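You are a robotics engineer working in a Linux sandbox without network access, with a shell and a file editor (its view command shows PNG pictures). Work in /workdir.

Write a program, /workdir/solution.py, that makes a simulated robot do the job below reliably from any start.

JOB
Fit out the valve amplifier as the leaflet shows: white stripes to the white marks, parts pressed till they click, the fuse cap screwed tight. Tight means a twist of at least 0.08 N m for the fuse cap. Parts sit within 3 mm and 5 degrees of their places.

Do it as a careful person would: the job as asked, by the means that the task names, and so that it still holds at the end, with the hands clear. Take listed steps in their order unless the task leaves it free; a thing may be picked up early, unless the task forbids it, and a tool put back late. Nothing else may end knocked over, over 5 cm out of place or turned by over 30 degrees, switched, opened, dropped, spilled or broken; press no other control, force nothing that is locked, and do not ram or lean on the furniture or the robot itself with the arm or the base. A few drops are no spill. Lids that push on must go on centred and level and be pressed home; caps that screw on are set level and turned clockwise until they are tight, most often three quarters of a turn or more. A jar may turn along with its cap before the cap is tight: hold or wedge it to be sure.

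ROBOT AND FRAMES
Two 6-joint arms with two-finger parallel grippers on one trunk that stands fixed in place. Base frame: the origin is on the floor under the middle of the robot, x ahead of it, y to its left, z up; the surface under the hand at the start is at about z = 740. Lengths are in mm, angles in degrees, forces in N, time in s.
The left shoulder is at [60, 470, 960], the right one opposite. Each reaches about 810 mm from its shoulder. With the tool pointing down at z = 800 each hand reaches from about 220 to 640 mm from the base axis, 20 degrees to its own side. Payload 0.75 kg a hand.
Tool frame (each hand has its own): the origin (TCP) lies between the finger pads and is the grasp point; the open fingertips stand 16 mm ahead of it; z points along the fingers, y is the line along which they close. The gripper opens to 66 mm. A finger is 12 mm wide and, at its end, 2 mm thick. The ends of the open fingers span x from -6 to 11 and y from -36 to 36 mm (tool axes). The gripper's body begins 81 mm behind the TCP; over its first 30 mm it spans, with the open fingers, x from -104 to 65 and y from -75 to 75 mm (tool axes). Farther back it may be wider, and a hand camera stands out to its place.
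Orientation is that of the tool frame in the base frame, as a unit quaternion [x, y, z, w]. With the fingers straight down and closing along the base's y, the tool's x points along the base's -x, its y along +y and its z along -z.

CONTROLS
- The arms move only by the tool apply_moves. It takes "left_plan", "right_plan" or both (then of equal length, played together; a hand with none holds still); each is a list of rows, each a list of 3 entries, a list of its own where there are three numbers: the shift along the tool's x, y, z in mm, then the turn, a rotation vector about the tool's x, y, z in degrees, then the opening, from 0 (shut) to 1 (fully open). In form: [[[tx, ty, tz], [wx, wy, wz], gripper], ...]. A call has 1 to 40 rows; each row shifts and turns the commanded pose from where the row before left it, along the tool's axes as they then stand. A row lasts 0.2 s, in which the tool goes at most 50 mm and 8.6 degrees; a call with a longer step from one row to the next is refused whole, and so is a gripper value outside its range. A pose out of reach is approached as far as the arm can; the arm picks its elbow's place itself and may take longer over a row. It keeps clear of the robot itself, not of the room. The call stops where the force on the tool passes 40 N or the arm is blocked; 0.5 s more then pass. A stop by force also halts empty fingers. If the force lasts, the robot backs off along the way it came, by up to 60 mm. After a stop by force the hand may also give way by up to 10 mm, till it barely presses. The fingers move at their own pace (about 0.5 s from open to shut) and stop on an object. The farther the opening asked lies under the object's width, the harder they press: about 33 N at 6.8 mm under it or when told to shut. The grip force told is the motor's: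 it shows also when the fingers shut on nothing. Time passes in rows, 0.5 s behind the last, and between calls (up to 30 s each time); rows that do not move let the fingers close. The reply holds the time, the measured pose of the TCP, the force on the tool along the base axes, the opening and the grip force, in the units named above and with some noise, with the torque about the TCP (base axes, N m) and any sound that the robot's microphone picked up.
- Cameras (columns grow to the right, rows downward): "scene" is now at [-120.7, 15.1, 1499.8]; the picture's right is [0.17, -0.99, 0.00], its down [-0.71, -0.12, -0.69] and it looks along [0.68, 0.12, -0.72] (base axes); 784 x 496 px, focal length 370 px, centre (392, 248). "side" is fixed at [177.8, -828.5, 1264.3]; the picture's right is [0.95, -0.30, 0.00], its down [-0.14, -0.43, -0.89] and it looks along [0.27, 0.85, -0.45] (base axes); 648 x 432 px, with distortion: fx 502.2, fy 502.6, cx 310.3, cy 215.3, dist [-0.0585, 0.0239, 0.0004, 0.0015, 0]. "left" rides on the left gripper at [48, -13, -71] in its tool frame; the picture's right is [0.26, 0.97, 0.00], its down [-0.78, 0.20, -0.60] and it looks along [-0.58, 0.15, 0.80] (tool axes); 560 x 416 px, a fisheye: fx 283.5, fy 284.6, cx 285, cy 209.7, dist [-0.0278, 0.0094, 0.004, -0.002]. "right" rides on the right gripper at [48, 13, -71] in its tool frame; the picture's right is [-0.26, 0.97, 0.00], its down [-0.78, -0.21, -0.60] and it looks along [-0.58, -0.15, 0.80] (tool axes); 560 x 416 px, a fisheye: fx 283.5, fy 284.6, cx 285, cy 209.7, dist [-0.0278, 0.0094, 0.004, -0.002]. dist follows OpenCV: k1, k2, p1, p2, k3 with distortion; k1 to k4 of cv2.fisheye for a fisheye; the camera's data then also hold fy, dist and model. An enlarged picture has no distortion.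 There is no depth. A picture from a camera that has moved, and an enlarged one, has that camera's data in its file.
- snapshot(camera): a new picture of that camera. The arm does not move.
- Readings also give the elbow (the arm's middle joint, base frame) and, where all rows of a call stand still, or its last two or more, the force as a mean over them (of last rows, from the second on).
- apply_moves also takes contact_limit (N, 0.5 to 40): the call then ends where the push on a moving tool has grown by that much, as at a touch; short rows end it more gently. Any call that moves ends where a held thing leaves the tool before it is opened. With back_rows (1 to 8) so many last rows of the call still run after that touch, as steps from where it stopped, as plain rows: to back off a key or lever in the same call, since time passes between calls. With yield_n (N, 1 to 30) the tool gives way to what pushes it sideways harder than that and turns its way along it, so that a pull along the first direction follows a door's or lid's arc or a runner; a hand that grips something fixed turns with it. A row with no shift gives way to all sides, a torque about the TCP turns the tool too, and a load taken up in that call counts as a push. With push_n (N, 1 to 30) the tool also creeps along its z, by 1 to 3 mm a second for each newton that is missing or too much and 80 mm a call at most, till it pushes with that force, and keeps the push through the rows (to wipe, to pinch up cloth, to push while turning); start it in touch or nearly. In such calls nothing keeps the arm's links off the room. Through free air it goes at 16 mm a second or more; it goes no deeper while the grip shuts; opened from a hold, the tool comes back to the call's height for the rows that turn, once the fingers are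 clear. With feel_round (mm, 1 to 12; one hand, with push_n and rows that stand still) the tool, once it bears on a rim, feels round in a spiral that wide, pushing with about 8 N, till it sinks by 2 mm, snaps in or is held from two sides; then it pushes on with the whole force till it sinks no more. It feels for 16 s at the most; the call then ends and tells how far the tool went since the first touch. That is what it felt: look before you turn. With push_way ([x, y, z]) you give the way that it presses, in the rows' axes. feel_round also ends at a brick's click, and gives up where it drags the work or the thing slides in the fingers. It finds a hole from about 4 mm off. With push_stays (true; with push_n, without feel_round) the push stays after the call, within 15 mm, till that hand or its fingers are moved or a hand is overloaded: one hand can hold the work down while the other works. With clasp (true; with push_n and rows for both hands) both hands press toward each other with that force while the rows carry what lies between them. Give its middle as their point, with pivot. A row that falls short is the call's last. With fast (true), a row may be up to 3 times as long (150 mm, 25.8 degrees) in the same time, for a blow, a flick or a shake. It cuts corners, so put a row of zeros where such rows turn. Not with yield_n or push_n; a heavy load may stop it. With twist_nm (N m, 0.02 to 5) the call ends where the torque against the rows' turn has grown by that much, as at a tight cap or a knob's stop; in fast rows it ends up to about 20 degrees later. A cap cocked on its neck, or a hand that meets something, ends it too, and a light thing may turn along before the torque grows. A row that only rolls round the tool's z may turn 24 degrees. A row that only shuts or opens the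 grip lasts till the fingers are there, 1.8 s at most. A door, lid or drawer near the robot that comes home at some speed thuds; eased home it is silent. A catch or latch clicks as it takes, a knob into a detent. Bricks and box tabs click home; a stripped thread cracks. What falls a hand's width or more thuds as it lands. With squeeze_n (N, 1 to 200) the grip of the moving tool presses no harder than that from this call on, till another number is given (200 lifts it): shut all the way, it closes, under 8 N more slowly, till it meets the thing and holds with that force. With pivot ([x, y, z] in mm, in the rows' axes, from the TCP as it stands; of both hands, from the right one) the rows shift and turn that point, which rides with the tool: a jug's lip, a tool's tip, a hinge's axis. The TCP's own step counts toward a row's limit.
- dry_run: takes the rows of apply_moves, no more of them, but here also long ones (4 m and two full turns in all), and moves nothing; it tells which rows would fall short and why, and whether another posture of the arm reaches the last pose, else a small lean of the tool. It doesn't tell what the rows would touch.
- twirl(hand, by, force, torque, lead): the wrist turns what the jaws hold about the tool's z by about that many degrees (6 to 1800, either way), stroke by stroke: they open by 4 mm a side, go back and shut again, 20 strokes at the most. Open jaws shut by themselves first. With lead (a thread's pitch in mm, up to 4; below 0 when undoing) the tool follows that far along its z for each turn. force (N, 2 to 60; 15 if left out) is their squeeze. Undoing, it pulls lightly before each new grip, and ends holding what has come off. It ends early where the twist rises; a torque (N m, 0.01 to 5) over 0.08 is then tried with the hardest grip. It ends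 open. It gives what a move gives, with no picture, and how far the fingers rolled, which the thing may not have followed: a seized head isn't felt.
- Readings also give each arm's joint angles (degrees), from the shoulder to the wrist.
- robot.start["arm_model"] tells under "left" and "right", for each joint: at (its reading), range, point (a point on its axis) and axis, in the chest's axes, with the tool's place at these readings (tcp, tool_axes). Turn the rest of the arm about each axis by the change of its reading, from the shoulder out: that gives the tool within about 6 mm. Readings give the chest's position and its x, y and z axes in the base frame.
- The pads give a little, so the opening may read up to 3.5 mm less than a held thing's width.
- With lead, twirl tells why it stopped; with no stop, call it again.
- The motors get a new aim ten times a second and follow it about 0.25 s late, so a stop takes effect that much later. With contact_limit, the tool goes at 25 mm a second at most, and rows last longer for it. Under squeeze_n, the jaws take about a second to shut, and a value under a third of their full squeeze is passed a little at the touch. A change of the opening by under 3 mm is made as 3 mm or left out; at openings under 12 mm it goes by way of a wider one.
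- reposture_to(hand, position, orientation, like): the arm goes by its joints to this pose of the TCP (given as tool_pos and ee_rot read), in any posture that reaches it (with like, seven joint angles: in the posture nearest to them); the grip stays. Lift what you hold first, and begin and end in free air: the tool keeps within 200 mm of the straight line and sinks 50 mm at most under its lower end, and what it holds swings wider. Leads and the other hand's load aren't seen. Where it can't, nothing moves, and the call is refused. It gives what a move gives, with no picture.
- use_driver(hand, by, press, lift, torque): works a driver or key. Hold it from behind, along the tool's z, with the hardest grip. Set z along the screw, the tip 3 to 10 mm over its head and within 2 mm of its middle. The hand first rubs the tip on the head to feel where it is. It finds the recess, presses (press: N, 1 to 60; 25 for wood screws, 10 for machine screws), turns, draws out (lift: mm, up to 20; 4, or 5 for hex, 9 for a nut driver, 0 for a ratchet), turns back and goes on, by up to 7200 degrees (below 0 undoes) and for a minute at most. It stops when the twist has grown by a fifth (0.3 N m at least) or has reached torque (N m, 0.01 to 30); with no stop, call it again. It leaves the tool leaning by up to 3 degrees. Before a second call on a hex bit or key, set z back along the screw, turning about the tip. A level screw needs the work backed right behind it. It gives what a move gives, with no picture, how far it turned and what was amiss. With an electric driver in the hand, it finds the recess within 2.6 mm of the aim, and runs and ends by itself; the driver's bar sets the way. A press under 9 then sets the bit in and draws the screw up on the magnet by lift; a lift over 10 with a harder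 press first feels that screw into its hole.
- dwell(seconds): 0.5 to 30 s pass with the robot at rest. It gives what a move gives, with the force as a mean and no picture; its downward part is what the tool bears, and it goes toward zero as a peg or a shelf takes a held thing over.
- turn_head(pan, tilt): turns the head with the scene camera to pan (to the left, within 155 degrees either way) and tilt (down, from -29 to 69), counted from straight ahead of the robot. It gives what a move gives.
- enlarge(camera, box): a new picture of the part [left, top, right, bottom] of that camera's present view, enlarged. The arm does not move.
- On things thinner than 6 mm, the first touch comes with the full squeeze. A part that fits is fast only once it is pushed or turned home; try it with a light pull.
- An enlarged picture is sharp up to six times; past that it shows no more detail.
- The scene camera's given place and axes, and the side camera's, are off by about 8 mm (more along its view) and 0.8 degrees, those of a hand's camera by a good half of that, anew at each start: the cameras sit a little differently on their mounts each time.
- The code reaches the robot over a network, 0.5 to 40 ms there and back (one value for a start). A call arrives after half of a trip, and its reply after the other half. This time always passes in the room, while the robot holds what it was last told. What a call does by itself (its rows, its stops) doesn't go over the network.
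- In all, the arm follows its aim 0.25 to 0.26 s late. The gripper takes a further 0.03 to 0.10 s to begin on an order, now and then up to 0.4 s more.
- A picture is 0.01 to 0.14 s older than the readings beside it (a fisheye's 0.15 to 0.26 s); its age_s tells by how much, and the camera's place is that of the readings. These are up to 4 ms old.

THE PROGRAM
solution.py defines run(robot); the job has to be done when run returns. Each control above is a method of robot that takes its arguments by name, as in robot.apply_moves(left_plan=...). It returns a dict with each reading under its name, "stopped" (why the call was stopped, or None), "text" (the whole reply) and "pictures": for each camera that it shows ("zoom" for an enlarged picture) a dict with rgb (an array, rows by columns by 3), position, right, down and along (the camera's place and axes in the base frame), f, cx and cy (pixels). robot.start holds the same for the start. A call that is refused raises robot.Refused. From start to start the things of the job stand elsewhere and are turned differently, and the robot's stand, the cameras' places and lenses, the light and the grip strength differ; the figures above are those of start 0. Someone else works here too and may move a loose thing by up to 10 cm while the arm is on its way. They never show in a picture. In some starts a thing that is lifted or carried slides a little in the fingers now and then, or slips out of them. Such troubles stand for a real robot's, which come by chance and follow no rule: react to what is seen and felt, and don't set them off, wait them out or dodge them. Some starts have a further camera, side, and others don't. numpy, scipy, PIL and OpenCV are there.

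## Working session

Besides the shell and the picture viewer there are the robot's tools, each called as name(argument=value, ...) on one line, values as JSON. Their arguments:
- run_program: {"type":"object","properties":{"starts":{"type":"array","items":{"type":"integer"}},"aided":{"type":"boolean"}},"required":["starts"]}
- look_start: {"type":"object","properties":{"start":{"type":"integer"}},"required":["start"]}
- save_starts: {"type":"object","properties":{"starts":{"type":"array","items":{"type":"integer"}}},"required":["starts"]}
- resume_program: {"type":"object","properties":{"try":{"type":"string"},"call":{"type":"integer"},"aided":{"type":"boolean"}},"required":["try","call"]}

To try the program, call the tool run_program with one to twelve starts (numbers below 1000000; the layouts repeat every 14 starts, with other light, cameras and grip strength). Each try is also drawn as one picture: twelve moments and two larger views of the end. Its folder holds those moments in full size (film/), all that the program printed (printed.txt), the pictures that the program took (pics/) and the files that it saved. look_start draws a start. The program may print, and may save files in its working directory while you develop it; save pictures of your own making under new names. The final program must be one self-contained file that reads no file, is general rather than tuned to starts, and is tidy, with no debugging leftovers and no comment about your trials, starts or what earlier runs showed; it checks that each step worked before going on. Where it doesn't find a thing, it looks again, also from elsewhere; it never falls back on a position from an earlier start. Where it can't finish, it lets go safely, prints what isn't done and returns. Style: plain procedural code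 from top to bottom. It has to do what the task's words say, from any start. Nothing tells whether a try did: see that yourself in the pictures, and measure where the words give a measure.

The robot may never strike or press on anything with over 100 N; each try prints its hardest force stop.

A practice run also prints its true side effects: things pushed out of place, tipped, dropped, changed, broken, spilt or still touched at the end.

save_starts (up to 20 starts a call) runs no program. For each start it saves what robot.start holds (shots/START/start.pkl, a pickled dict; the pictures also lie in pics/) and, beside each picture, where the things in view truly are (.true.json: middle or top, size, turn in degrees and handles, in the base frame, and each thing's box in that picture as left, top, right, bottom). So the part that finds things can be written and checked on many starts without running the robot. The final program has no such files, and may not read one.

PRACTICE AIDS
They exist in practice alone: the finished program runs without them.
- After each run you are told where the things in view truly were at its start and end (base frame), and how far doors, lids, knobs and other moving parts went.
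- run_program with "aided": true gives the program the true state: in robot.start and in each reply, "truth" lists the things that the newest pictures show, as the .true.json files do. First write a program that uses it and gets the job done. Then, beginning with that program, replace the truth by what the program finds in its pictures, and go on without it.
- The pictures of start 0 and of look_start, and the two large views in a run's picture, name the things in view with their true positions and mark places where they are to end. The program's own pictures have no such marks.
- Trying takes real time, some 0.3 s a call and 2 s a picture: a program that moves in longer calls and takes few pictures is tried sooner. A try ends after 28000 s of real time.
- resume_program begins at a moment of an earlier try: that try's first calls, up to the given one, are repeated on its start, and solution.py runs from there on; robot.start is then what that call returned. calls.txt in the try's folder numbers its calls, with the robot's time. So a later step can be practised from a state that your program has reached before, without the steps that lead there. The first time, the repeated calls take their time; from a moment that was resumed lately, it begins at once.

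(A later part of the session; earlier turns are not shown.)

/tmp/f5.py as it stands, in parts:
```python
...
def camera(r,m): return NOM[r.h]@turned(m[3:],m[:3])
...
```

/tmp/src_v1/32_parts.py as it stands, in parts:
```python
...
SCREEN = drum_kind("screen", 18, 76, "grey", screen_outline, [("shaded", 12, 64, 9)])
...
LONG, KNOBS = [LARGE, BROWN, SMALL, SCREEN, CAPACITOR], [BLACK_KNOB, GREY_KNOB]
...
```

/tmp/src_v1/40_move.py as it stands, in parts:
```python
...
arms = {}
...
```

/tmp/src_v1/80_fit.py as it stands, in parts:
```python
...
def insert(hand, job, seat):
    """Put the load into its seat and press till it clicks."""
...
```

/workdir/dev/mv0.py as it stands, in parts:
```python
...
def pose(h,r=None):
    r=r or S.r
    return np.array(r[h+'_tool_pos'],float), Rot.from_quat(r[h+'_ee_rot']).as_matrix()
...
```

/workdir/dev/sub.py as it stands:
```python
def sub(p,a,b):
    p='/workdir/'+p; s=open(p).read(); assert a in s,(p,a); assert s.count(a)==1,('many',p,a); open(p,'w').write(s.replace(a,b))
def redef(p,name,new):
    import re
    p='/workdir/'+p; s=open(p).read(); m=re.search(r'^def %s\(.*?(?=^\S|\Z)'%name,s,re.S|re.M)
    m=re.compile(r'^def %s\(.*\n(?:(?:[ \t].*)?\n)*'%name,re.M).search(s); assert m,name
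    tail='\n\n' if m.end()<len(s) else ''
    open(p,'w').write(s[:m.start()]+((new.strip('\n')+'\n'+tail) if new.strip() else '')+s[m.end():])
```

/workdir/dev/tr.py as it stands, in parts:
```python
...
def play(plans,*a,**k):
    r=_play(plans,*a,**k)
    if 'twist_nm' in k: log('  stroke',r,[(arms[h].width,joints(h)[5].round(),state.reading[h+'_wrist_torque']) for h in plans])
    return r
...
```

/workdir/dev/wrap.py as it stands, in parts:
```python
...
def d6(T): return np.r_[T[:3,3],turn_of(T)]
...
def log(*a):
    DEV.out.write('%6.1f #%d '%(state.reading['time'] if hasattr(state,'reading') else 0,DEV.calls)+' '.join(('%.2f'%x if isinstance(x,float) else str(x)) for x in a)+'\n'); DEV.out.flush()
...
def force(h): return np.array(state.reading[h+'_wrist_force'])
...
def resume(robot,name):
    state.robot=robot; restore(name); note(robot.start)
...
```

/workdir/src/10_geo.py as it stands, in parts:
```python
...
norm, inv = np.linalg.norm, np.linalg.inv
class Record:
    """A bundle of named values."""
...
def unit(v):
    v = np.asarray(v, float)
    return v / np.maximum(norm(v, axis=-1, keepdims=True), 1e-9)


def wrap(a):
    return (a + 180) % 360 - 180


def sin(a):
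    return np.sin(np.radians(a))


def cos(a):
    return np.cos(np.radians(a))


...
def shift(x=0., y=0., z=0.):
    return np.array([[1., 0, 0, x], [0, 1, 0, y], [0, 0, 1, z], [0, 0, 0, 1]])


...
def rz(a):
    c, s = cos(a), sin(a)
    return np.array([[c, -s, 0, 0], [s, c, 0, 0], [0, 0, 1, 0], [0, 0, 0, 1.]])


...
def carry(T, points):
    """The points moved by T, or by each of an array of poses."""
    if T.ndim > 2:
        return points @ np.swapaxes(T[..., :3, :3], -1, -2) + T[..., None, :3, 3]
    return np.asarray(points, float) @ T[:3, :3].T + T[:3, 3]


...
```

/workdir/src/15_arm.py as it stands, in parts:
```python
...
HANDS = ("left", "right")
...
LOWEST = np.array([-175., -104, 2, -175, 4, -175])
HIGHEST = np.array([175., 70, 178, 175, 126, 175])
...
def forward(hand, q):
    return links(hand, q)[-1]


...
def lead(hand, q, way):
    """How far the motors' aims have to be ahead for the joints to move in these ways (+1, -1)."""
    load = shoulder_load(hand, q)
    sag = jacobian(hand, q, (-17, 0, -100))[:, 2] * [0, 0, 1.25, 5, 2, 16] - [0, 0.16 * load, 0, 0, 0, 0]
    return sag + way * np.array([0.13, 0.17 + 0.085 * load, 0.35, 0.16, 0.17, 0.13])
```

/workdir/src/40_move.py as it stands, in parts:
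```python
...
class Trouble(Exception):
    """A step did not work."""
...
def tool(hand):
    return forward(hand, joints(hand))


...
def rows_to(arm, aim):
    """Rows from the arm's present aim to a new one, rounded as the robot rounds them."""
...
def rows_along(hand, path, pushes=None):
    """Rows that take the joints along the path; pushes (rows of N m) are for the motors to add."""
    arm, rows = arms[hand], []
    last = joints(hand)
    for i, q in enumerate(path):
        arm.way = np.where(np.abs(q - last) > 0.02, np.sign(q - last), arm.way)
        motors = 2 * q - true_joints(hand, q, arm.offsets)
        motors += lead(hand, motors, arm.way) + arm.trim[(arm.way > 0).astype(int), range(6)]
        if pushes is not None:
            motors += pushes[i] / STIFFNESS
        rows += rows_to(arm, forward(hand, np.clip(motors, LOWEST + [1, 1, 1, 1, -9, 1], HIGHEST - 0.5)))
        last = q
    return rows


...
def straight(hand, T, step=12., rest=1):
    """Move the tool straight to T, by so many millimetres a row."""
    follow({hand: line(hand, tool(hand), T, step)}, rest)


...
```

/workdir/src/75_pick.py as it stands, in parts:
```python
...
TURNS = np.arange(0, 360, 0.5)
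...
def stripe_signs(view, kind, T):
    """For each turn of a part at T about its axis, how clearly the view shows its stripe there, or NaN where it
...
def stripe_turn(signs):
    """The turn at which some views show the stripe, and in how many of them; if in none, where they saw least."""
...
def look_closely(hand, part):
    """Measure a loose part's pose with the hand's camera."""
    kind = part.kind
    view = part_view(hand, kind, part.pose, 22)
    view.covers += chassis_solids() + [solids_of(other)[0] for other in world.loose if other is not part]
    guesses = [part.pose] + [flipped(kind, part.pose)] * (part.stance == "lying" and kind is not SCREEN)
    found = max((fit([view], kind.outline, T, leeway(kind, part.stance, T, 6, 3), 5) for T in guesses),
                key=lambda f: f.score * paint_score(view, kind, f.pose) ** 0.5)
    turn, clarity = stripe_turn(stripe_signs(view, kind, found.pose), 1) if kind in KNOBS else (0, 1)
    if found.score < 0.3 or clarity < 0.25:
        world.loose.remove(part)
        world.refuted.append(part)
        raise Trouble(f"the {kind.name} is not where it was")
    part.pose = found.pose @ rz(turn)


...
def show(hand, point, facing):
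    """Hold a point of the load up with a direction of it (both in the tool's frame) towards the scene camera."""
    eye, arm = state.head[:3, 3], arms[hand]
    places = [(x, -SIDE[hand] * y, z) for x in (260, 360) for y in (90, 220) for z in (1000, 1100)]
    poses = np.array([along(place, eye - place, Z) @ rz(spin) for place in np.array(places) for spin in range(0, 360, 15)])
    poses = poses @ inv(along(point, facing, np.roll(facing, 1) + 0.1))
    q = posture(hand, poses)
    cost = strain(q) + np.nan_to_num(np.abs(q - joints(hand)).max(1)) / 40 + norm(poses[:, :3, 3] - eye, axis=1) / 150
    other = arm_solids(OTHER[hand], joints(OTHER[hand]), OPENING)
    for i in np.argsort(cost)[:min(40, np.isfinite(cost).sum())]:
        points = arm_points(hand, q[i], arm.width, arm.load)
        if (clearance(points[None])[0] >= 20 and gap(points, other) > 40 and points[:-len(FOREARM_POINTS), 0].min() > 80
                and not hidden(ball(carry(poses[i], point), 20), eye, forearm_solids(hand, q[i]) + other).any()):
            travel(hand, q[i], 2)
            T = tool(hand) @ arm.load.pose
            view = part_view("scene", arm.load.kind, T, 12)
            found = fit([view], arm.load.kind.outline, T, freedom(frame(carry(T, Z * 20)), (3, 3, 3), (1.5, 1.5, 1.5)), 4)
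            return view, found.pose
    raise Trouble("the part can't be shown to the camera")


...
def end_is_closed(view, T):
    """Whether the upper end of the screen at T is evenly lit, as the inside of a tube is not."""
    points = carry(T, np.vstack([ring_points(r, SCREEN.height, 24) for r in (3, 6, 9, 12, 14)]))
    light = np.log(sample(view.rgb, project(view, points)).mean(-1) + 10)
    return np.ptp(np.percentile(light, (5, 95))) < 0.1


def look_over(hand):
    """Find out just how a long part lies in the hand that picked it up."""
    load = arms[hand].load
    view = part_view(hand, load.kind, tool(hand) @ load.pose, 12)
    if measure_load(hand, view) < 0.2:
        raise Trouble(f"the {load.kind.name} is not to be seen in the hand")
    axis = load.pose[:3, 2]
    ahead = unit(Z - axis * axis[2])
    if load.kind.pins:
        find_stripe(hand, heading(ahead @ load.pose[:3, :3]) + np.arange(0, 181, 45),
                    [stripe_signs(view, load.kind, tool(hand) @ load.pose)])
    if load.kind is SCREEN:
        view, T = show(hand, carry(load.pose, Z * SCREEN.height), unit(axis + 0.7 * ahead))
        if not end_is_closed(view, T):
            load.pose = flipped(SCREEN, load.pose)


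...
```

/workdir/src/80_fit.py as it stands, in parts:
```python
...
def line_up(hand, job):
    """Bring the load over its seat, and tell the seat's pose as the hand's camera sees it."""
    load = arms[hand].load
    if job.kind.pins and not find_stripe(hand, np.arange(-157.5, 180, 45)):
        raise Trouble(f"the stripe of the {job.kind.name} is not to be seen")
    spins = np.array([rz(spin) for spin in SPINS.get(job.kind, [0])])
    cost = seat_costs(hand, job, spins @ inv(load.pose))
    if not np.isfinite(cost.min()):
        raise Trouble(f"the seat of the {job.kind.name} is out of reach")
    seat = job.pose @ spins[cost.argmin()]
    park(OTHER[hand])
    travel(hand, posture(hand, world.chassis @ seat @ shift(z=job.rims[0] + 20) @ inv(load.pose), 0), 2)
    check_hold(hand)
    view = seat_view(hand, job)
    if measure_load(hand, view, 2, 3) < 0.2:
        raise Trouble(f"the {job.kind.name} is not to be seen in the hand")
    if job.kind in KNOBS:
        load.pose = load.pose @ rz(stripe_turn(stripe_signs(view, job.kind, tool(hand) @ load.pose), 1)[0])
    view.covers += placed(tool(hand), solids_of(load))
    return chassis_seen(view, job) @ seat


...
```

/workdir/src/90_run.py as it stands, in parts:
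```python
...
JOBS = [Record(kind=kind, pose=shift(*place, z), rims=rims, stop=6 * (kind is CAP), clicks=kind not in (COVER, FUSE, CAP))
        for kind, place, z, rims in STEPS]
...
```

```bash
cd /workdir; cat dev/wrap.py dev/tr.py dev/off.py dev/sv.py dev/go.sh dev/build.sh dev/sub.py dev/mock.py
```

```text
# ======================= development wrappers =======================
import pickle, time, os, sys, io, contextlib, traceback, builtins
np.set_printoptions(precision=1, suppress=True, linewidth=220)
cv2.setNumThreads(1)
KINDS={k.name:k for k in SEARCH_ORDER}
def d6(T): return np.r_[T[:3,3],turn_of(T)]
DEV=Record(calls=0,views=0,out=None,ims=[],truth=None)
def log(*a):
    DEV.out.write('%6.1f #%d '%(state.reading['time'] if hasattr(state,'reading') else 0,DEV.calls)+' '.join(('%.2f'%x if isinstance(x,float) else str(x)) for x in a)+'\n'); DEV.out.flush()
def print(*a): log('PRINT',*a); builtins.print(*a)
class Proxy:
    def __init__(s,r): s.r=r; s.start=r.start; s.Refused=r.Refused
    def __getattr__(s,n):
        f=getattr(s.r,n)
        def g(**k):
            DEV.calls+=1
            r=f(**k)
            odd=[l for l in r['text'].splitlines() if not any(l.startswith(p) for p in ('stops so far','time','left joints','right joints','left_','right_','chest','head pan','truth'))] if n not in('enlarge','snapshot') else []
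            if odd or r.get('stopped'): log('  TEXT',n,r.get('stopped'),' | '.join(odd)[:400])
            if 'truth' in r: DEV.truth=r['truth']
            return r
        return g
class Pk(pickle.Pickler):
    def persistent_id(s,o):
        if isinstance(o,Record) and hasattr(o,'profile'): return o.name
    def reducer_override(s,o):
        if isinstance(o,Record): return (dict,(),None,None,iter(list(vars(o).items())+[('__rec__',1)]))
        return NotImplemented
class Up(pickle.Unpickler):
    def persistent_load(s,n): return KINDS[n]
def revive(o,memo):
    if id(o) in memo: return memo[id(o)]
    if isinstance(o,dict):
        if '__rec__' in o:
            r=memo[id(o)]=Record(); vars(r).update({k:revive(v,memo) for k,v in o.items() if k!='__rec__'}); return r
        return {k:revive(v,memo) for k,v in o.items()}
    if isinstance(o,(list,tuple)): return type(o)(revive(v,memo) for v in o)
    return o
def dump(o,name):
    with open(name,'wb') as f: Pk(f).dump(o)
def undump(name): return revive(Up(open(name,'rb')).load(),{})
def snapshot_state():
    return dict(state={k:v for k,v in vars(state).items() if k not in('robot','reading','lenses')},lenses={c:{k:(v if k!='rgb' else v.shape) for k,v in l.items()} for c,l in state.lenses.items()},
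                world={k:v for k,v in vars(world).items() if k!='heights'},arms=arms,calls=DEV.calls,views=DEV.views)
def checkpoint(tag):
    dump(snapshot_state(),'ck%04d.pkl'%DEV.calls); log('CHECKPOINT',tag)
def restore(name):
    D=undump(name); vars(state).update(D['state']); vars(world).update(D['world']); arms.update(D['arms'])
    state.lenses={c:{**l,'rgb':np.zeros(l['rgb'],np.uint8)} for c,l in D['lenses'].items()}
    DEV.calls,DEV.views=D['calls'],D['views']
    world.fitted=[next(j for j in JOBS if j.kind is f.kind and np.allclose(j.pose,f.pose)) for f in world.fitted]
    if hasattr(world,'backdrop'): map_room()
def overlay(view,items):
    im=np.ascontiguousarray(np.asarray(view.raw).astype(np.uint8)).copy()
    for outline,T,col in items:
        for p in trace(view,outline,T,np.zeros((1,6))).pixels: cv2.circle(im,(int(p[0]*16),int(p[1]*16)),13,col,-1,cv2.LINE_AA,4)
    return im
def keep_image(name,im): cv2.imwrite(name,im[...,::-1],[cv2.IMWRITE_JPEG_QUALITY,92])
_look,_fit=look,fit
def look(camera,points):
    v=_look(camera,points); DEV.views+=1; v.id=DEV.views; v.items=[]; v.cam=camera
    os.makedirs('v',exist_ok=True)
    dump(dict(png=cv2.imencode('.png',np.asarray(v.raw))[1],camera=v.camera,f=v.f,centre=v.centre,covers=v.covers,cam=camera,tools={h:tool(h) for h in HANDS},loads={h:arms[h].load for h in HANDS},
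              chassis=getattr(world,'chassis',None),fitted=world.fitted,loose=world.loose,by=sys._getframe(1).f_code.co_name,call=DEV.calls),'v/%03d.pkl'%v.id)
    return v
def fit(views,outline,T,twists,*a,**k):
    r=_fit(views,outline,T,twists,*a,**k); v=views[0]
    if hasattr(v,'id'):
        who=sys._getframe(1).f_code.co_name
        log('  fit v%d %s %s score %.2f sup %d'%(v.id,v.cam,who,r.score,r.support),'moved',d6(inv(T)@r.pose))
        v.items.append((outline,r.pose,[(255,255,0),(0,255,255),(255,0,255)][len(v.items)%3]))
        im=overlay(v,v.items); cv2.putText(im,'%d %s %.2f'%(v.id,who,r.score),(4,16),0,.55,(255,255,0),1,cv2.LINE_AA); keep_image('v/%03d.jpg'%v.id,im)
    return r
_find_parts=find_parts
def find_parts(plan,wanted):
    t=time.process_time(); parts=_find_parts(plan,wanted); plan.free=None
    keep_image('survey%04d.jpg'%DEV.calls,np.rot90(overlay(plan,[(p.kind.outline,p.pose,(255,255,0)) for p in parts]+[(lambda e,st=st:tray_edges(st),T,(255,0,0)) for T,st in zip(world.trays,(STANDS,FUSE_STAND))])))
    log('survey %.0fs'%(time.process_time()-t),len(parts),'of',len(wanted),' '.join('%s/%s%d(%d,%d)'%(p.kind.name[:7],p.stance[0],p.score*100,*p.pose[:2,3]) for p in parts)); return parts
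def traced(name,show=lambda r,*a,**k:''):
    f=globals()[name]
    def g(*a,**k):
        t=time.process_time(); r=f(*a,**k); log(name,[x if isinstance(x,(str,int)) else round(x,1) for x in a if isinstance(x,(str,int,float))],show(r,*a,**k),'cpu %.1f'%(time.process_time()-t)); return r
    globals()[name]=g
def force(h): return np.array(state.reading[h+'_wrist_force'])
def _init(s,*a): Exception.__init__(s,*a); log('TROUBLE',*a,'in',[f.name for f in traceback.extract_stack()[-7:-1] if f.name!='g'])
Trouble.__init__=_init
def session(body):
    def run(robot):
        DEV.out=open('out.txt','w')
        try: body(Proxy(robot))
        except Exception: log('CRASH',traceback.format_exc()); builtins.print('CRASH',traceback.format_exc()[-300:])
        log('END cpu',time.process_time())
    return run
def resume(robot,name):
    state.robot=robot; restore(name); note(robot.start)
def true_offset(kind,seat_local,tag=''):
    if 'truth' not in state.robot.start: return
    tr=state.robot.snapshot(camera='scene').get('truth')
    if not tr: return
    tr=tr if isinstance(tr,list) else tr['things']
    ch=[t for t in tr if 'chassis' in t['name']][0]; C=shift(*ch['centre'][:2],DECK)@rz(ch['yaw'])
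    own=[t for t in tr if t['name'].endswith(kind.name)]
    if not own: return log('TRUE none')
    t=min(own,key=lambda t:norm((carry(inv(C@seat_local),t['centre']))[:2]))
    log('TRUE',tag,kind.name,'foot',carry(inv(C@seat_local),t['centre'])-Z*(kind.height-kind.pins)/2,'yaw',wrap(t['yaw']-ch['yaw']),'tilt',t['tilt'])
traced('check_chassis',lambda r:(round(r,1),d6(world.chassis)))
traced('choose_handles',lambda r,g:r and [(h,carry(o.hold,PAD).round(),int(acos(-o.hold[2,2])),round(float(o.cost),1)) for h,o in r.items()])
def hs(H): return 'z%.0f t%.0f turn%.0f'%(carry(H,PAD)[2],atan2(H[2,0],-H[2,2]),heading(H[:3,1]))
traced('pick_up',lambda o,*a:(o.part.kind.name,o.hand,hs(o.hold),'cost %.1f'%o.cost,o.fits,o.part.pose[:3,3],'q',joints(o.hand)))
traced('close_on',lambda r,h,k,T,w:(r,arms[h].width))
traced('plan_handover',lambda o,*a:o and (hs(o.hold),'cost %.1f'%o.cost,o.pose[:3,3]))
traced('stripe_turn',lambda r,s,*a:np.array([wrap(r[0]),r[1]*10,len(s)]))
traced('end_is_closed',lambda r,view,T:(r,np.ptp(np.percentile(np.log(sample(view.rgb,project(view,carry(T,np.vstack([ring_points(r,76,24) for r in (3,6,9,12,14)])))).mean(-1)+10),(5,95)))))
traced('bear_down',lambda r,h,seat,*a:(d6(inv(seat)@tool(h)@arms[h].load.pose),'F',force(h),'w',arms[h].width))
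traced('line_up',lambda r,h,job:(hs(inv(arms[h].load.pose)),'q',joints(h)))
traced('set_down',lambda r,*a,**k:world.loose[-1].pose[:3,3]); traced('drag',lambda r,g:(d6(world.chassis),[arms[h].width for h in HANDS]))
traced('press_home',lambda r,*a:state.heard); traced('press_on_top'); traced('find_stripe',lambda r,*a:r); traced('seat_error',lambda r,*a:r); traced('search'); traced('make_room'); traced('roll_aside',lambda r,p,w:w)
traced('tighten',lambda r,j:state.reading['right_wrist_torque']+state.reading['left_wrist_torque'])
_fit_part,_seat_part,_tighten,_play=fit_part,seat_part,tighten,play
def fit_part(job):
    log('======== JOB',JOBS.index(job),job.kind.name); checkpoint('job %d'%JOBS.index(job)); DEV.job=job
    return _fit_part(job)
def seat_part(hand,job):
    checkpoint('taken'); r=_seat_part(hand,job); true_offset(job.kind,job.pose,'END'); return r
def tighten(job):
    checkpoint('tighten'); r=_tighten(job); true_offset(job.kind,job.pose,'TIGHT'); return r
def play(plans,*a,**k):
    r=_play(plans,*a,**k)
    if 'twist_nm' in k: log('  stroke',r,[(arms[h].width,joints(h)[5].round(),state.reading[h+'_wrist_torque']) for h in plans])
    return r
_stripe_signs=stripe_signs
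def stripe_signs(view,kind,T):
    dump(dict(T=T,kind=kind,covers=view.covers),'v/%03d_stripe.pkl'%view.id); return _stripe_signs(view,kind,T)
_run=run
@session
def run(robot): _run(robot)
def go_on(ck,last=99,tight=False):
    @session
    def run(robot):
        resume(robot,'/workdir/runs/'+ck)
        if tight: persist(tighten,JOBS[2])
        for job in JOBS[:last+1]:
            if job in world.fitted: continue
            persist(fit_part,job)
            if job.kind is CAP: persist(tighten,job)
        clear_hands()
    return run
import sys; sys.path.insert(0,'/workdir')
import glob as _g
for _f in sorted(_g.glob('/workdir/src/*.py'))+['/workdir/dev/wrap.py']: exec(compile(open(_f).read(),_f,'exec'))
import glob, json
from PIL import Image
DEV.out=sys.stdout; print=builtins.print; fit=_fit; find_parts=_find_parts
def getview(run,i):
    D=undump('%s/v/%03d.pkl'%(rundir(run),i)); v=view_of(dict(rgb=cv2.imdecode(D['png'],1),f=D['f'],cx=D['centre'][0]+.5,cy=D['centre'][1]+.5),D['camera']); v.covers=D['covers']; v.D=D; return v
def rundir(r): return r if '/' in r else glob.glob('/workdir/runs/%s_start%s'%tuple(r.split(':')))[0]
def sheet(ims,out='/workdir/view/a.png',cols=3,w=None):
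    if w: ims=[cv2.resize(i,(w,int(i.shape[0]*w/i.shape[1])),interpolation=cv2.INTER_AREA) for i in ims]
    H=max(i.shape[0] for i in ims);W=max(i.shape[1] for i in ims);cols=min(cols,len(ims))
    M=np.zeros((H*((len(ims)+cols-1)//cols),W*cols,3),np.uint8)
    for k,i in enumerate(ims): M[(k//cols)*H:(k//cols)*H+i.shape[0],(k%cols)*W:(k%cols)*W+i.shape[1]]=i
    Image.fromarray(M).save(out)
# usage: sv.py run:start:ids ... [w=400] [c=4] [raw]
import sys,glob,pickle,numpy as np,cv2,os
w,c,raw,ims=400,4,False,[]
class U(pickle.Unpickler):
    def persistent_load(s,n): return n
for a in sys.argv[1:]:
    if a.startswith('w='): w=int(a[2:])
    elif a.startswith('c='): c=int(a[2:])
    elif a=='raw': raw=not raw
    else:
        r,s,ids=a.split(':'); d=glob.glob('/workdir/runs/%s_start%s'%(r,s))[0]
        for part in ids.split(','):
            lo,*hi=map(int,part.split('-'))
            for i in range(lo,(hi or [lo])[0]+1):
                p='%s/v/%03d'%(d,i)
                if not os.path.exists(p+'.pkl'): continue
                if os.path.exists(p+'.jpg') and not raw: im=cv2.imread(p+'.jpg')
                else: im=cv2.imdecode(U(open(p+'.pkl','rb')).load()['png'],1)[...,::-1].copy(); cv2.putText(im,str(i),(4,16),0,.55,(0,255,255),1)
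                h,ww=im.shape[:2]
                if ww>h: im=im[:,(ww-h)//2:(ww+h)//2] if 'wide' not in os.environ else im
                ims.append(im)
ims=[cv2.resize(i,(w,int(i.shape[0]*w/i.shape[1])),interpolation=cv2.INTER_AREA) for i in ims]
H=max(i.shape[0] for i in ims); c=min(c,len(ims)); M=np.zeros((H*((len(ims)+c-1)//c),w*c,3),np.uint8)
for k,i in enumerate(ims): M[k//c*H:k//c*H+i.shape[0],k%c*w:k%c*w+w]=i
cv2.imwrite('/workdir/view/a.png',M)
#!/bin/bash
# go.sh RUNDIR CALL [extra args]
cd /workdir; printf "run=go_on('%s/ck%04d.pkl'%s)\n" $1 $2 "${3:+,$3}" > /tmp/go.py; sh dev/build.sh dev/tr.py /tmp/go.py
#!/bin/bash
cd /workdir; cat src/*.py dev/wrap.py "$@" > solution.py; python -m py_compile solution.py && wc -l solution.py
def sub(p,a,b):
    p='/workdir/'+p; s=open(p).read(); assert a in s,(p,a); assert s.count(a)==1,('many',p,a); open(p,'w').write(s.replace(a,b))
def redef(p,name,new):
    import re
    p='/workdir/'+p; s=open(p).read(); m=re.search(r'^def %s\(.*?(?=^\S|\Z)'%name,s,re.S|re.M)
    m=re.compile(r'^def %s\(.*\n(?:(?:[ \t].*)?\n)*'%name,re.M).search(s); assert m,name
    tail='\n\n' if m.end()<len(s) else ''
    open(p,'w').write(s[:m.start()]+((new.strip('\n')+'\n'+tail) if new.strip() else '')+s[m.end():])
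# offline run of the planning logic with ideal arms and eyes:  mock.py layout...
exec(open('/workdir/dev/off.py').read())
R=pickle.load(open('/tmp/near.pkl','rb'))
M=Record(clock=0.)
def rows_along(hand,path,pushes=None):
    arms[hand].goal=path[-1]; assert np.isfinite(path).all(); return [0]*len(path)
def play(plans,rest=1,**k):
    M.clock+=.5+.2*(rest+max(map(len,plans.values())))
    for h,rows in plans.items():
        a=arms[h]
        if rows: a.motors=a.goal
        if a.opening>0: a.width=a.opening
def reset_aim(h): pass
DUMMY=np.random.default_rng(0).integers(60,200,(64,64,3)).astype(np.uint8)
def look(camera,points):
    M.pics+=1; assert np.isfinite(points).all(); return view_of(dict(rgb=DUMMY,f=30,cx=32,cy=32),camera_pose(camera))
def fit(views,outline,T,tw,*a,**k): return Record(pose=T,score=.9,support=100,amounts=np.zeros(len(tw)),spread=np.eye(len(tw))*.01)
_ps,_st,_ec,_co=paint_score,stripe_turn,end_is_closed,close_on
def paint_score(v,k,T): _ps(v,k,T); M.flip+=1; return 1-1e-6*M.flip
def stripe_turn(s,*a):
    _st(s,*a); who=sys._getframe(2).f_code.co_name
    if who=='look_over': return M.rng.uniform(0,360),1
    return 0,(1 if len(s)>1 else 0)
def end_is_closed(v,T): _ec(v,T); return M.rng.random()<.5
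def close_on(hand,kind,T,width):
    arms[hand].width=width-1; return _co(hand,kind,T,width)
def survey(): park(*HANDS); map_room()
def check_chassis(): return 0
def hs(H): return 'z%.0f t%.0f'%(carry(H,PAD)[2],atan2(H[2,0],-H[2,2]))
def setup(s):
    W=pickle.load(open('/tmp/sv%d.pkl'%s,'rb')); world.chassis=W['chassis']; world.trays=W['trays']; world.fitted=[]; world.refuted=[]; world.backdrop=[block((775,900),(-140,260),(740,1040))]
    world.tray_solids=sum([placed(T,TRAY_SOLIDS+[drum(r,0,h,(x,y)) for x,y,r,_,h in st]) for T,st in zip(W['trays'],(STANDS,FUSE_STAND))],[])
    world.loose=[Record(kind=KINDS[n],stance=st,pose=shift(z=-d[2])@T) for s2,i,n,st,T,sc,e,d in R if s2==s]
    for h in HANDS: arms[h]=Record(offsets=np.zeros(7),motors=HOME[h],width=66,opening=66,load=None,mount=MOUNT[h],trim=np.zeros((2,6)),way=np.zeros(6))
    state.head=shift(-120,15,1500)@rz(-88)@rx(-137); state.heard=''; state.reading={'time':0}
    M.clock=M.pics=M.flip=0; M.rng=np.random.default_rng(s); map_room()
_pick_up,_ph=pick_up,plan_handover
def pick_up(*a):
    o=_pick_up(*a); M.line+=' %s[%s %.0f]'%(o.hand[0],hs(o.hold),o.cost); return o
def plan_handover(*a):
    o=_ph(*a); M.line+=' >%s'%(o and '[%s %.0f]'%(hs(o.hold),o.cost)); return o
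Trouble.__init__=lambda s,*a:Exception.__init__(s,*a)
_sd=set_down
def set_down(h,*a,**k):
    _sd(h,*a,**k); M.line+=' down%s'%world.loose[-1].pose[:2,3].round()
def press_home(*a): state.heard='snap'
def search(k): raise Trouble('unseen')
def one(s):
    setup(14+s%14); M.rng=np.random.default_rng(s); out='%d:'%s; t=time.time(); M.line=''
    draw_up(30); out+=M.line+' at %s'%d6(world.chassis)[[0,1,5]]
    for job in JOBS:
        M.line='\n   '+job.kind.name[:9]; t0=M.clock
        try:
            fit_part(job)
        except Trouble as e:
            if str(e)!='unseen': M.line+=' TROUBLE %s %s'%(e,[f.name for f in traceback.extract_tb(e.__traceback__)][2:])
            for h in HANDS: arms[h].load=None; arms[h].motors=HOME[h]
        if job not in world.fitted: world.fitted.append(job)
        map_room()
        if VERBOSE or 'TROUBLE' in M.line or 'down' in M.line or max([0]+[float(c) for c in re.findall(r' (\d+)\]',M.line)])>7: out+=M.line+' %.0fs'%(M.clock-t0)
    return out+'\n   robot %.0fs pics %d cpu %.0fs'%(M.clock,M.pics,time.time()-t)
import re
VERBOSE='v' in sys.argv
if __name__=='__main__':
    from multiprocessing import Pool
    for l in Pool(2).imap(one,[int(a) for a in sys.argv[1:] if a!='v'] or range(14)): print(l)
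```

```bash
cd /workdir; cat > /tmp/ed.py <<'E'
import sys; sys.path.insert(0,'/workdir/dev')
from sub import *
sub('src/75_pick.py','''    turn, clarity = stripe_turn(stripe_signs(view, kind, found.pose), 1) if kind in KNOBS else (0, 1)
    if found.score < 0.3 or clarity < 0.25:''','''    turn, striped = stripe_turn([stripe_signs(view, kind, found.pose)]) if kind in KNOBS else (0, True)
    if found.score < 0.3 or not striped:''')
redef('src/75_pick.py','find_stripe','''
def find_stripe(hand, sides, needed, signs=()):
    """Show the scene camera some sides of the held valve till so many views show its stripe; tell whether any does."""
    load, sides, signs = arms[hand].load, list(sides), [np.full(len(TURNS), np.nan), *signs]
    while True:
        turn, views = stripe_turn(signs)
        side = min(sides, key=lambda side: abs(wrap(side - turn)), default=turn + 180)
        if views >= needed or abs(wrap(side - turn)) > 70:
            load.pose = load.pose @ rz(turn)
            return views > 0
        sides.remove(side)
        shown = show(hand, carry(load.pose, 10 * Z), load.pose[:3, :3] @ (sin(side), -cos(side), -0.2))
        signs += [stripe_signs(shown.view, load.kind, shown.pose)] if shown else []
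''')
sub('src/75_pick.py','''            return view, found.pose
    raise Trouble("the part can't be shown to the camera")''','''            return Record(view=view, pose=found.pose)
    return None''')
sub('src/75_pick.py','''    """Hold a point of the load up with a direction of it (both in the tool's frame) towards the scene camera."""''',
'''    """Hold a point of the load up with a direction of it (both in the tool's frame) towards the scene camera;
    tell the view and the load's pose in it, if the arm can do that."""''')
sub('src/75_pick.py','''+ np.arange(0, 181, 45),
''','''+ np.arange(0, 181, 45), 1,
''')
sub('src/75_pick.py','''        view, T = show(hand, carry(load.pose, Z * SCREEN.height), unit(axis + 0.7 * ahead))
        if not end_is_closed(view, T):''','''        shown = show(hand, carry(load.pose, Z * SCREEN.height), unit(axis + 0.7 * ahead))
        if not shown:
            raise Trouble("the screen can't be shown to the camera")
        if not end_is_closed(shown.view, shown.pose):''')
sub('src/75_pick.py','''(5, 95))) < 0.1''','''(5, 95))) < 0.3''')
sub('src/80_fit.py','np.arange(-157.5, 180, 45))','np.arange(-157.5, 180, 45), 2)')
sub('src/80_fit.py','''stripe_turn(stripe_signs(view, job.kind, tool(hand) @ load.pose), 1)[0]''','''stripe_turn([stripe_signs(view, job.kind, tool(hand) @ load.pose)])[0]''')
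sub('dev/tr.py','''np.array([wrap(r[0]),r[1]*10,len(s)])''','''(round(float(wrap(r[0])),1),int(r[1]),[(round(float(np.nanmax(np.r_[x,0])),2),int(wrap(TURNS[np.nan_to_num(x).argmax()]))) for x in s])''')
sub('src/40_move.py','''        rows += rows_to(arm, forward(hand, np.clip(motors, LOWEST + [1, 1, 1, 1, -9, 1], HIGHEST - 0.5)))
''','''        arm.aims = np.clip(motors, LOWEST + [1, 1, 1, 1, -9, 1], HIGHEST - 0.5)
        rows += rows_to(arm, forward(hand, arm.aims))
''')
E
python /tmp/ed.py; cat > dev/z1.py <<'E'
@session
def run(robot):
    resume(robot,'/workdir/runs/024_start30/ck0232.pkl')
    hand=next(h for h in HANDS if arms[h].load); job=JOBS[3]; arm=arms[hand]
    seat=line_up(hand,job)
    straight(hand,seat@shift(z=job.rims[0]+35)@inv(arm.load.pose),5)
    np.set_printoptions(precision=2)
    q0=arm.motors.copy(); a0=arm.aims.copy()
    log('slack',arm.aims-arm.motors,'lead0',lead(hand,arm.motors,0),'band',lead(hand,arm.motors,1)-lead(hand,arm.motors,0),'q',q0)
    def nudge(j,d):
        arm.aims=arm.aims+np.eye(6)[j]*d
        play({hand:rows_to(arm,forward(hand,arm.aims))})
        log(j,'aim %.2f'%(arm.aims-a0)[j],arm.motors-q0,'foot',d6(inv(seat)@tool(hand)@arm.load.pose)[:3],'F',force(hand).round(1))
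    for i in range(26): nudge(1,0.12)
    for j in (4,3,0):
        for d in [.08]*9+[-.08]*9: nudge(j,d)
E
sh dev/build.sh dev/tr.py dev/z1.py
```

```text
2554 solution.py
```

resume_program(try="024_start30", call=232)

```text
start 30: the program ran to its end; ended at 526 s after 83 calls; force stops 0; side effects: amp capacitor is still touched; picture: runs/027_start30/film.png
truly, at the start (base frame, mm): amplifier chassis middle [523.0, 44.0, 789.0], turned -168.0 degrees; fuse middle [555.0, -180.0, 764.0], turned -90.0 degrees; transformer cover middle [609.0, -327.0, 776.0], turned -83.0 degrees; large valve middle [568.0, 254.0, 768.0], turned -27.0 degrees; large valve middle [646.0, 421.0, 767.0], turned -114.0 degrees; brown-based valve middle [713.0, 404.0, 765.0], turned 122.0 degrees; small valve middle [685.0, 319.0, 758.0], turned 158.0 degrees; small valve middle [543.0, 397.0, 758.0], turned -172.0 degrees; valve screen middle [367.0, 306.0, 758.0], turned -165.0 degrees; valve screen middle [456.0, 365.0, 766.0], turned -80.0 degrees; capacitor middle [680.0, -209.0, 763.0], turned -175.0 degrees; capacitor middle [633.0, -241.0, 763.0], turned 124.0 degrees; grey knob middle [422.0, -145.0, 757.0], turned 15.0 degrees; black knob middle [496.0, -254.0, 757.0], turned -153.0 degrees; grey knob middle [281.0, -264.0, 749.0], turned 11.0 degrees; fuse cap middle [520.0, -337.0, 760.0], turned 5.0 degrees
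truly, at the end (base frame, mm): amplifier chassis middle [395.0, 27.0, 789.0], turned 180.0 degrees; transformer cover middle [500.0, -26.0, 816.0], turned -1.0 degrees; large valve middle [568.0, 254.0, 768.0], turned -27.0 degrees; large valve middle [646.0, 421.0, 767.0], turned -114.0 degrees; brown-based valve middle [713.0, 404.0, 765.0], turned 122.0 degrees; small valve middle [685.0, 319.0, 758.0], turned 158.0 degrees; small valve middle [543.0, 397.0, 758.0], turned -172.0 degrees; valve screen middle [367.0, 306.0, 758.0], turned -165.0 degrees; valve screen middle [456.0, 365.0, 766.0], turned -80.0 degrees; capacitor middle [371.0, -40.0, 878.0], turned 77.0 degrees; capacitor middle [370.0, -35.0, 818.0], turned 133.0 degrees; grey knob middle [422.0, -145.0, 757.0], turned 15.0 degrees; black knob middle [496.0, -254.0, 757.0], turned -153.0 degrees; grey knob middle [281.0, -264.0, 749.0], turned 11.0 degrees; fuse cap middle [277.0, -34.0, 813.0], turned -173.0 degrees; amplifier parts board middle [560.0, -265.0, 749.0], turned -90.0 degrees
```

```bash
cd /workdir; sed -i 's/job=JOBS\[3\]/job=JOBS[4]/' dev/z1.py; sh dev/build.sh dev/tr.py dev/z1.py; head -c 1500 runs/027_start30/out.txt
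```

```text
2554 solution.py
 451.2 #234   fit v48 left measure_load score 0.75 sup 30 moved [ 0.8 -3.7  0.5 -4.  -0.3 -0. ]
 451.2 #234   fit v48 left chassis_seen score 0.81 sup 153 moved [-0.1 -0.2 -0.9 -0.3  0.1 -0.1]
 451.2 #234 line_up ['left'] ('z46 t4 turn15', 'q', array([  58. ,   57.8,   26.5,   -0.2,   92.8, -136.1])) cpu 0.4
 453.1 #235 slack [ 1.05 -1.76  1.3   0.21 -0.89  0.07] lead0 [ 0.   -1.33 -0.37  0.04  0.01  0.01] band [0.13 0.88 0.35 0.16 0.17 0.13] q [  59.07   53.98   34.24   -2.31   86.96 -133.7 ]
 454.0 #236 1 aim 0.12 [ 0.02 -0.5   0.95  0.01 -0.67  0.  ] foot [-3.69  5.72 59.59] F [ 12.  -14.3   8.1]
 454.9 #237 1 aim 0.24 [ 0.06 -0.52  1.   -0.08 -0.7   0.  ] foot [-3.63  5.67 59.58] F [-0.7  5.8  1.1]
 455.8 #238 1 aim 0.36 [ 0.07 -0.66  1.29 -0.08 -0.93  0.  ] foot [-3.47  5.66 59.5 ] F [ 10.1 -13.6   8.5]
 456.7 #239 1 aim 0.48 [ 0.36 -0.68  1.25 -0.08 -0.68  0.  ] foot [-1.25  3.47 59.9 ] F [-6.9 13.7  0.8]
 457.6 #240 1 aim 0.60 [ 0.36 -0.68  1.26 -0.08 -0.76  0.  ] foot [-1.09  3.73 59.81] F [  7.8 -11.6  11. ]
 458.5 #241 1 aim 0.72 [ 0.37 -0.72  1.34 -0.08 -0.87  0.  ] foot [-0.89  3.88 59.8 ] F [ 6.  -8.2 10.3]
 459.4 #242 1 aim 0.84 [ 0.37 -0.72  1.37 -0.08 -0.92  0.  ] foot [-0.85  3.94 59.59] F [ 6.4 -9.4 10.2]
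 460.4 #243 1 aim 0.96 [ 0.38 -1.01  1.97 -0.07 -1.43  0.  ] foot [-0.68  4.15 59.5 ] F [  8.7 -11.7  11.7]
 461.3 #244 1 aim 1.08 [ 0.38 -0.76  1.46 -0.07 -0.97  0.  ] foot [-0.83  3.81 59.61] F [-6.  12.6  3.9]
 462.2 #245 1 aim 1.20 [ 0.36 -0.74  1.43  0
```

resume_program(try="024_start30", call=232)

```text
start 30: the program ran to its end; ended at 526 s after 83 calls; force stops 0; side effects: amp capacitor is still touched; picture: runs/028_start30/film.png
truly, at the start (base frame, mm): amplifier chassis middle [523.0, 44.0, 789.0], turned -168.0 degrees; fuse middle [555.0, -180.0, 764.0], turned -90.0 degrees; transformer cover middle [609.0, -327.0, 776.0], turned -83.0 degrees; large valve middle [568.0, 254.0, 768.0], turned -27.0 degrees; large valve middle [646.0, 421.0, 767.0], turned -114.0 degrees; brown-based valve middle [713.0, 404.0, 765.0], turned 122.0 degrees; small valve middle [685.0, 319.0, 758.0], turned 158.0 degrees; small valve middle [543.0, 397.0, 758.0], turned -172.0 degrees; valve screen middle [367.0, 306.0, 758.0], turned -165.0 degrees; valve screen middle [456.0, 365.0, 766.0], turned -80.0 degrees; capacitor middle [680.0, -209.0, 763.0], turned -175.0 degrees; capacitor middle [633.0, -241.0, 763.0], turned 124.0 degrees; grey knob middle [422.0, -145.0, 757.0], turned 15.0 degrees; black knob middle [496.0, -254.0, 757.0], turned -153.0 degrees; grey knob middle [281.0, -264.0, 749.0], turned 11.0 degrees; fuse cap middle [520.0, -337.0, 760.0], turned 5.0 degrees
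truly, at the end (base frame, mm): amplifier chassis middle [395.0, 27.0, 789.0], turned 180.0 degrees; transformer cover middle [500.0, -26.0, 816.0], turned -1.0 degrees; large valve middle [568.0, 254.0, 768.0], turned -27.0 degrees; large valve middle [646.0, 421.0, 767.0], turned -114.0 degrees; brown-based valve middle [713.0, 404.0, 765.0], turned 122.0 degrees; small valve middle [685.0, 319.0, 758.0], turned 158.0 degrees; small valve middle [543.0, 397.0, 758.0], turned -172.0 degrees; valve screen middle [367.0, 306.0, 758.0], turned -165.0 degrees; valve screen middle [456.0, 365.0, 766.0], turned -80.0 degrees; capacitor middle [319.0, -32.0, 845.0], turned 76.0 degrees; capacitor middle [370.0, -35.0, 818.0], turned 134.0 degrees; grey knob middle [422.0, -145.0, 757.0], turned 15.0 degrees; black knob middle [496.0, -254.0, 757.0], turned -153.0 degrees; grey knob middle [281.0, -264.0, 749.0], turned 11.0 degrees; fuse cap middle [277.0, -34.0, 813.0], turned -173.0 degrees; amplifier parts board middle [560.0, -265.0, 749.0], turned -90.0 degrees
```

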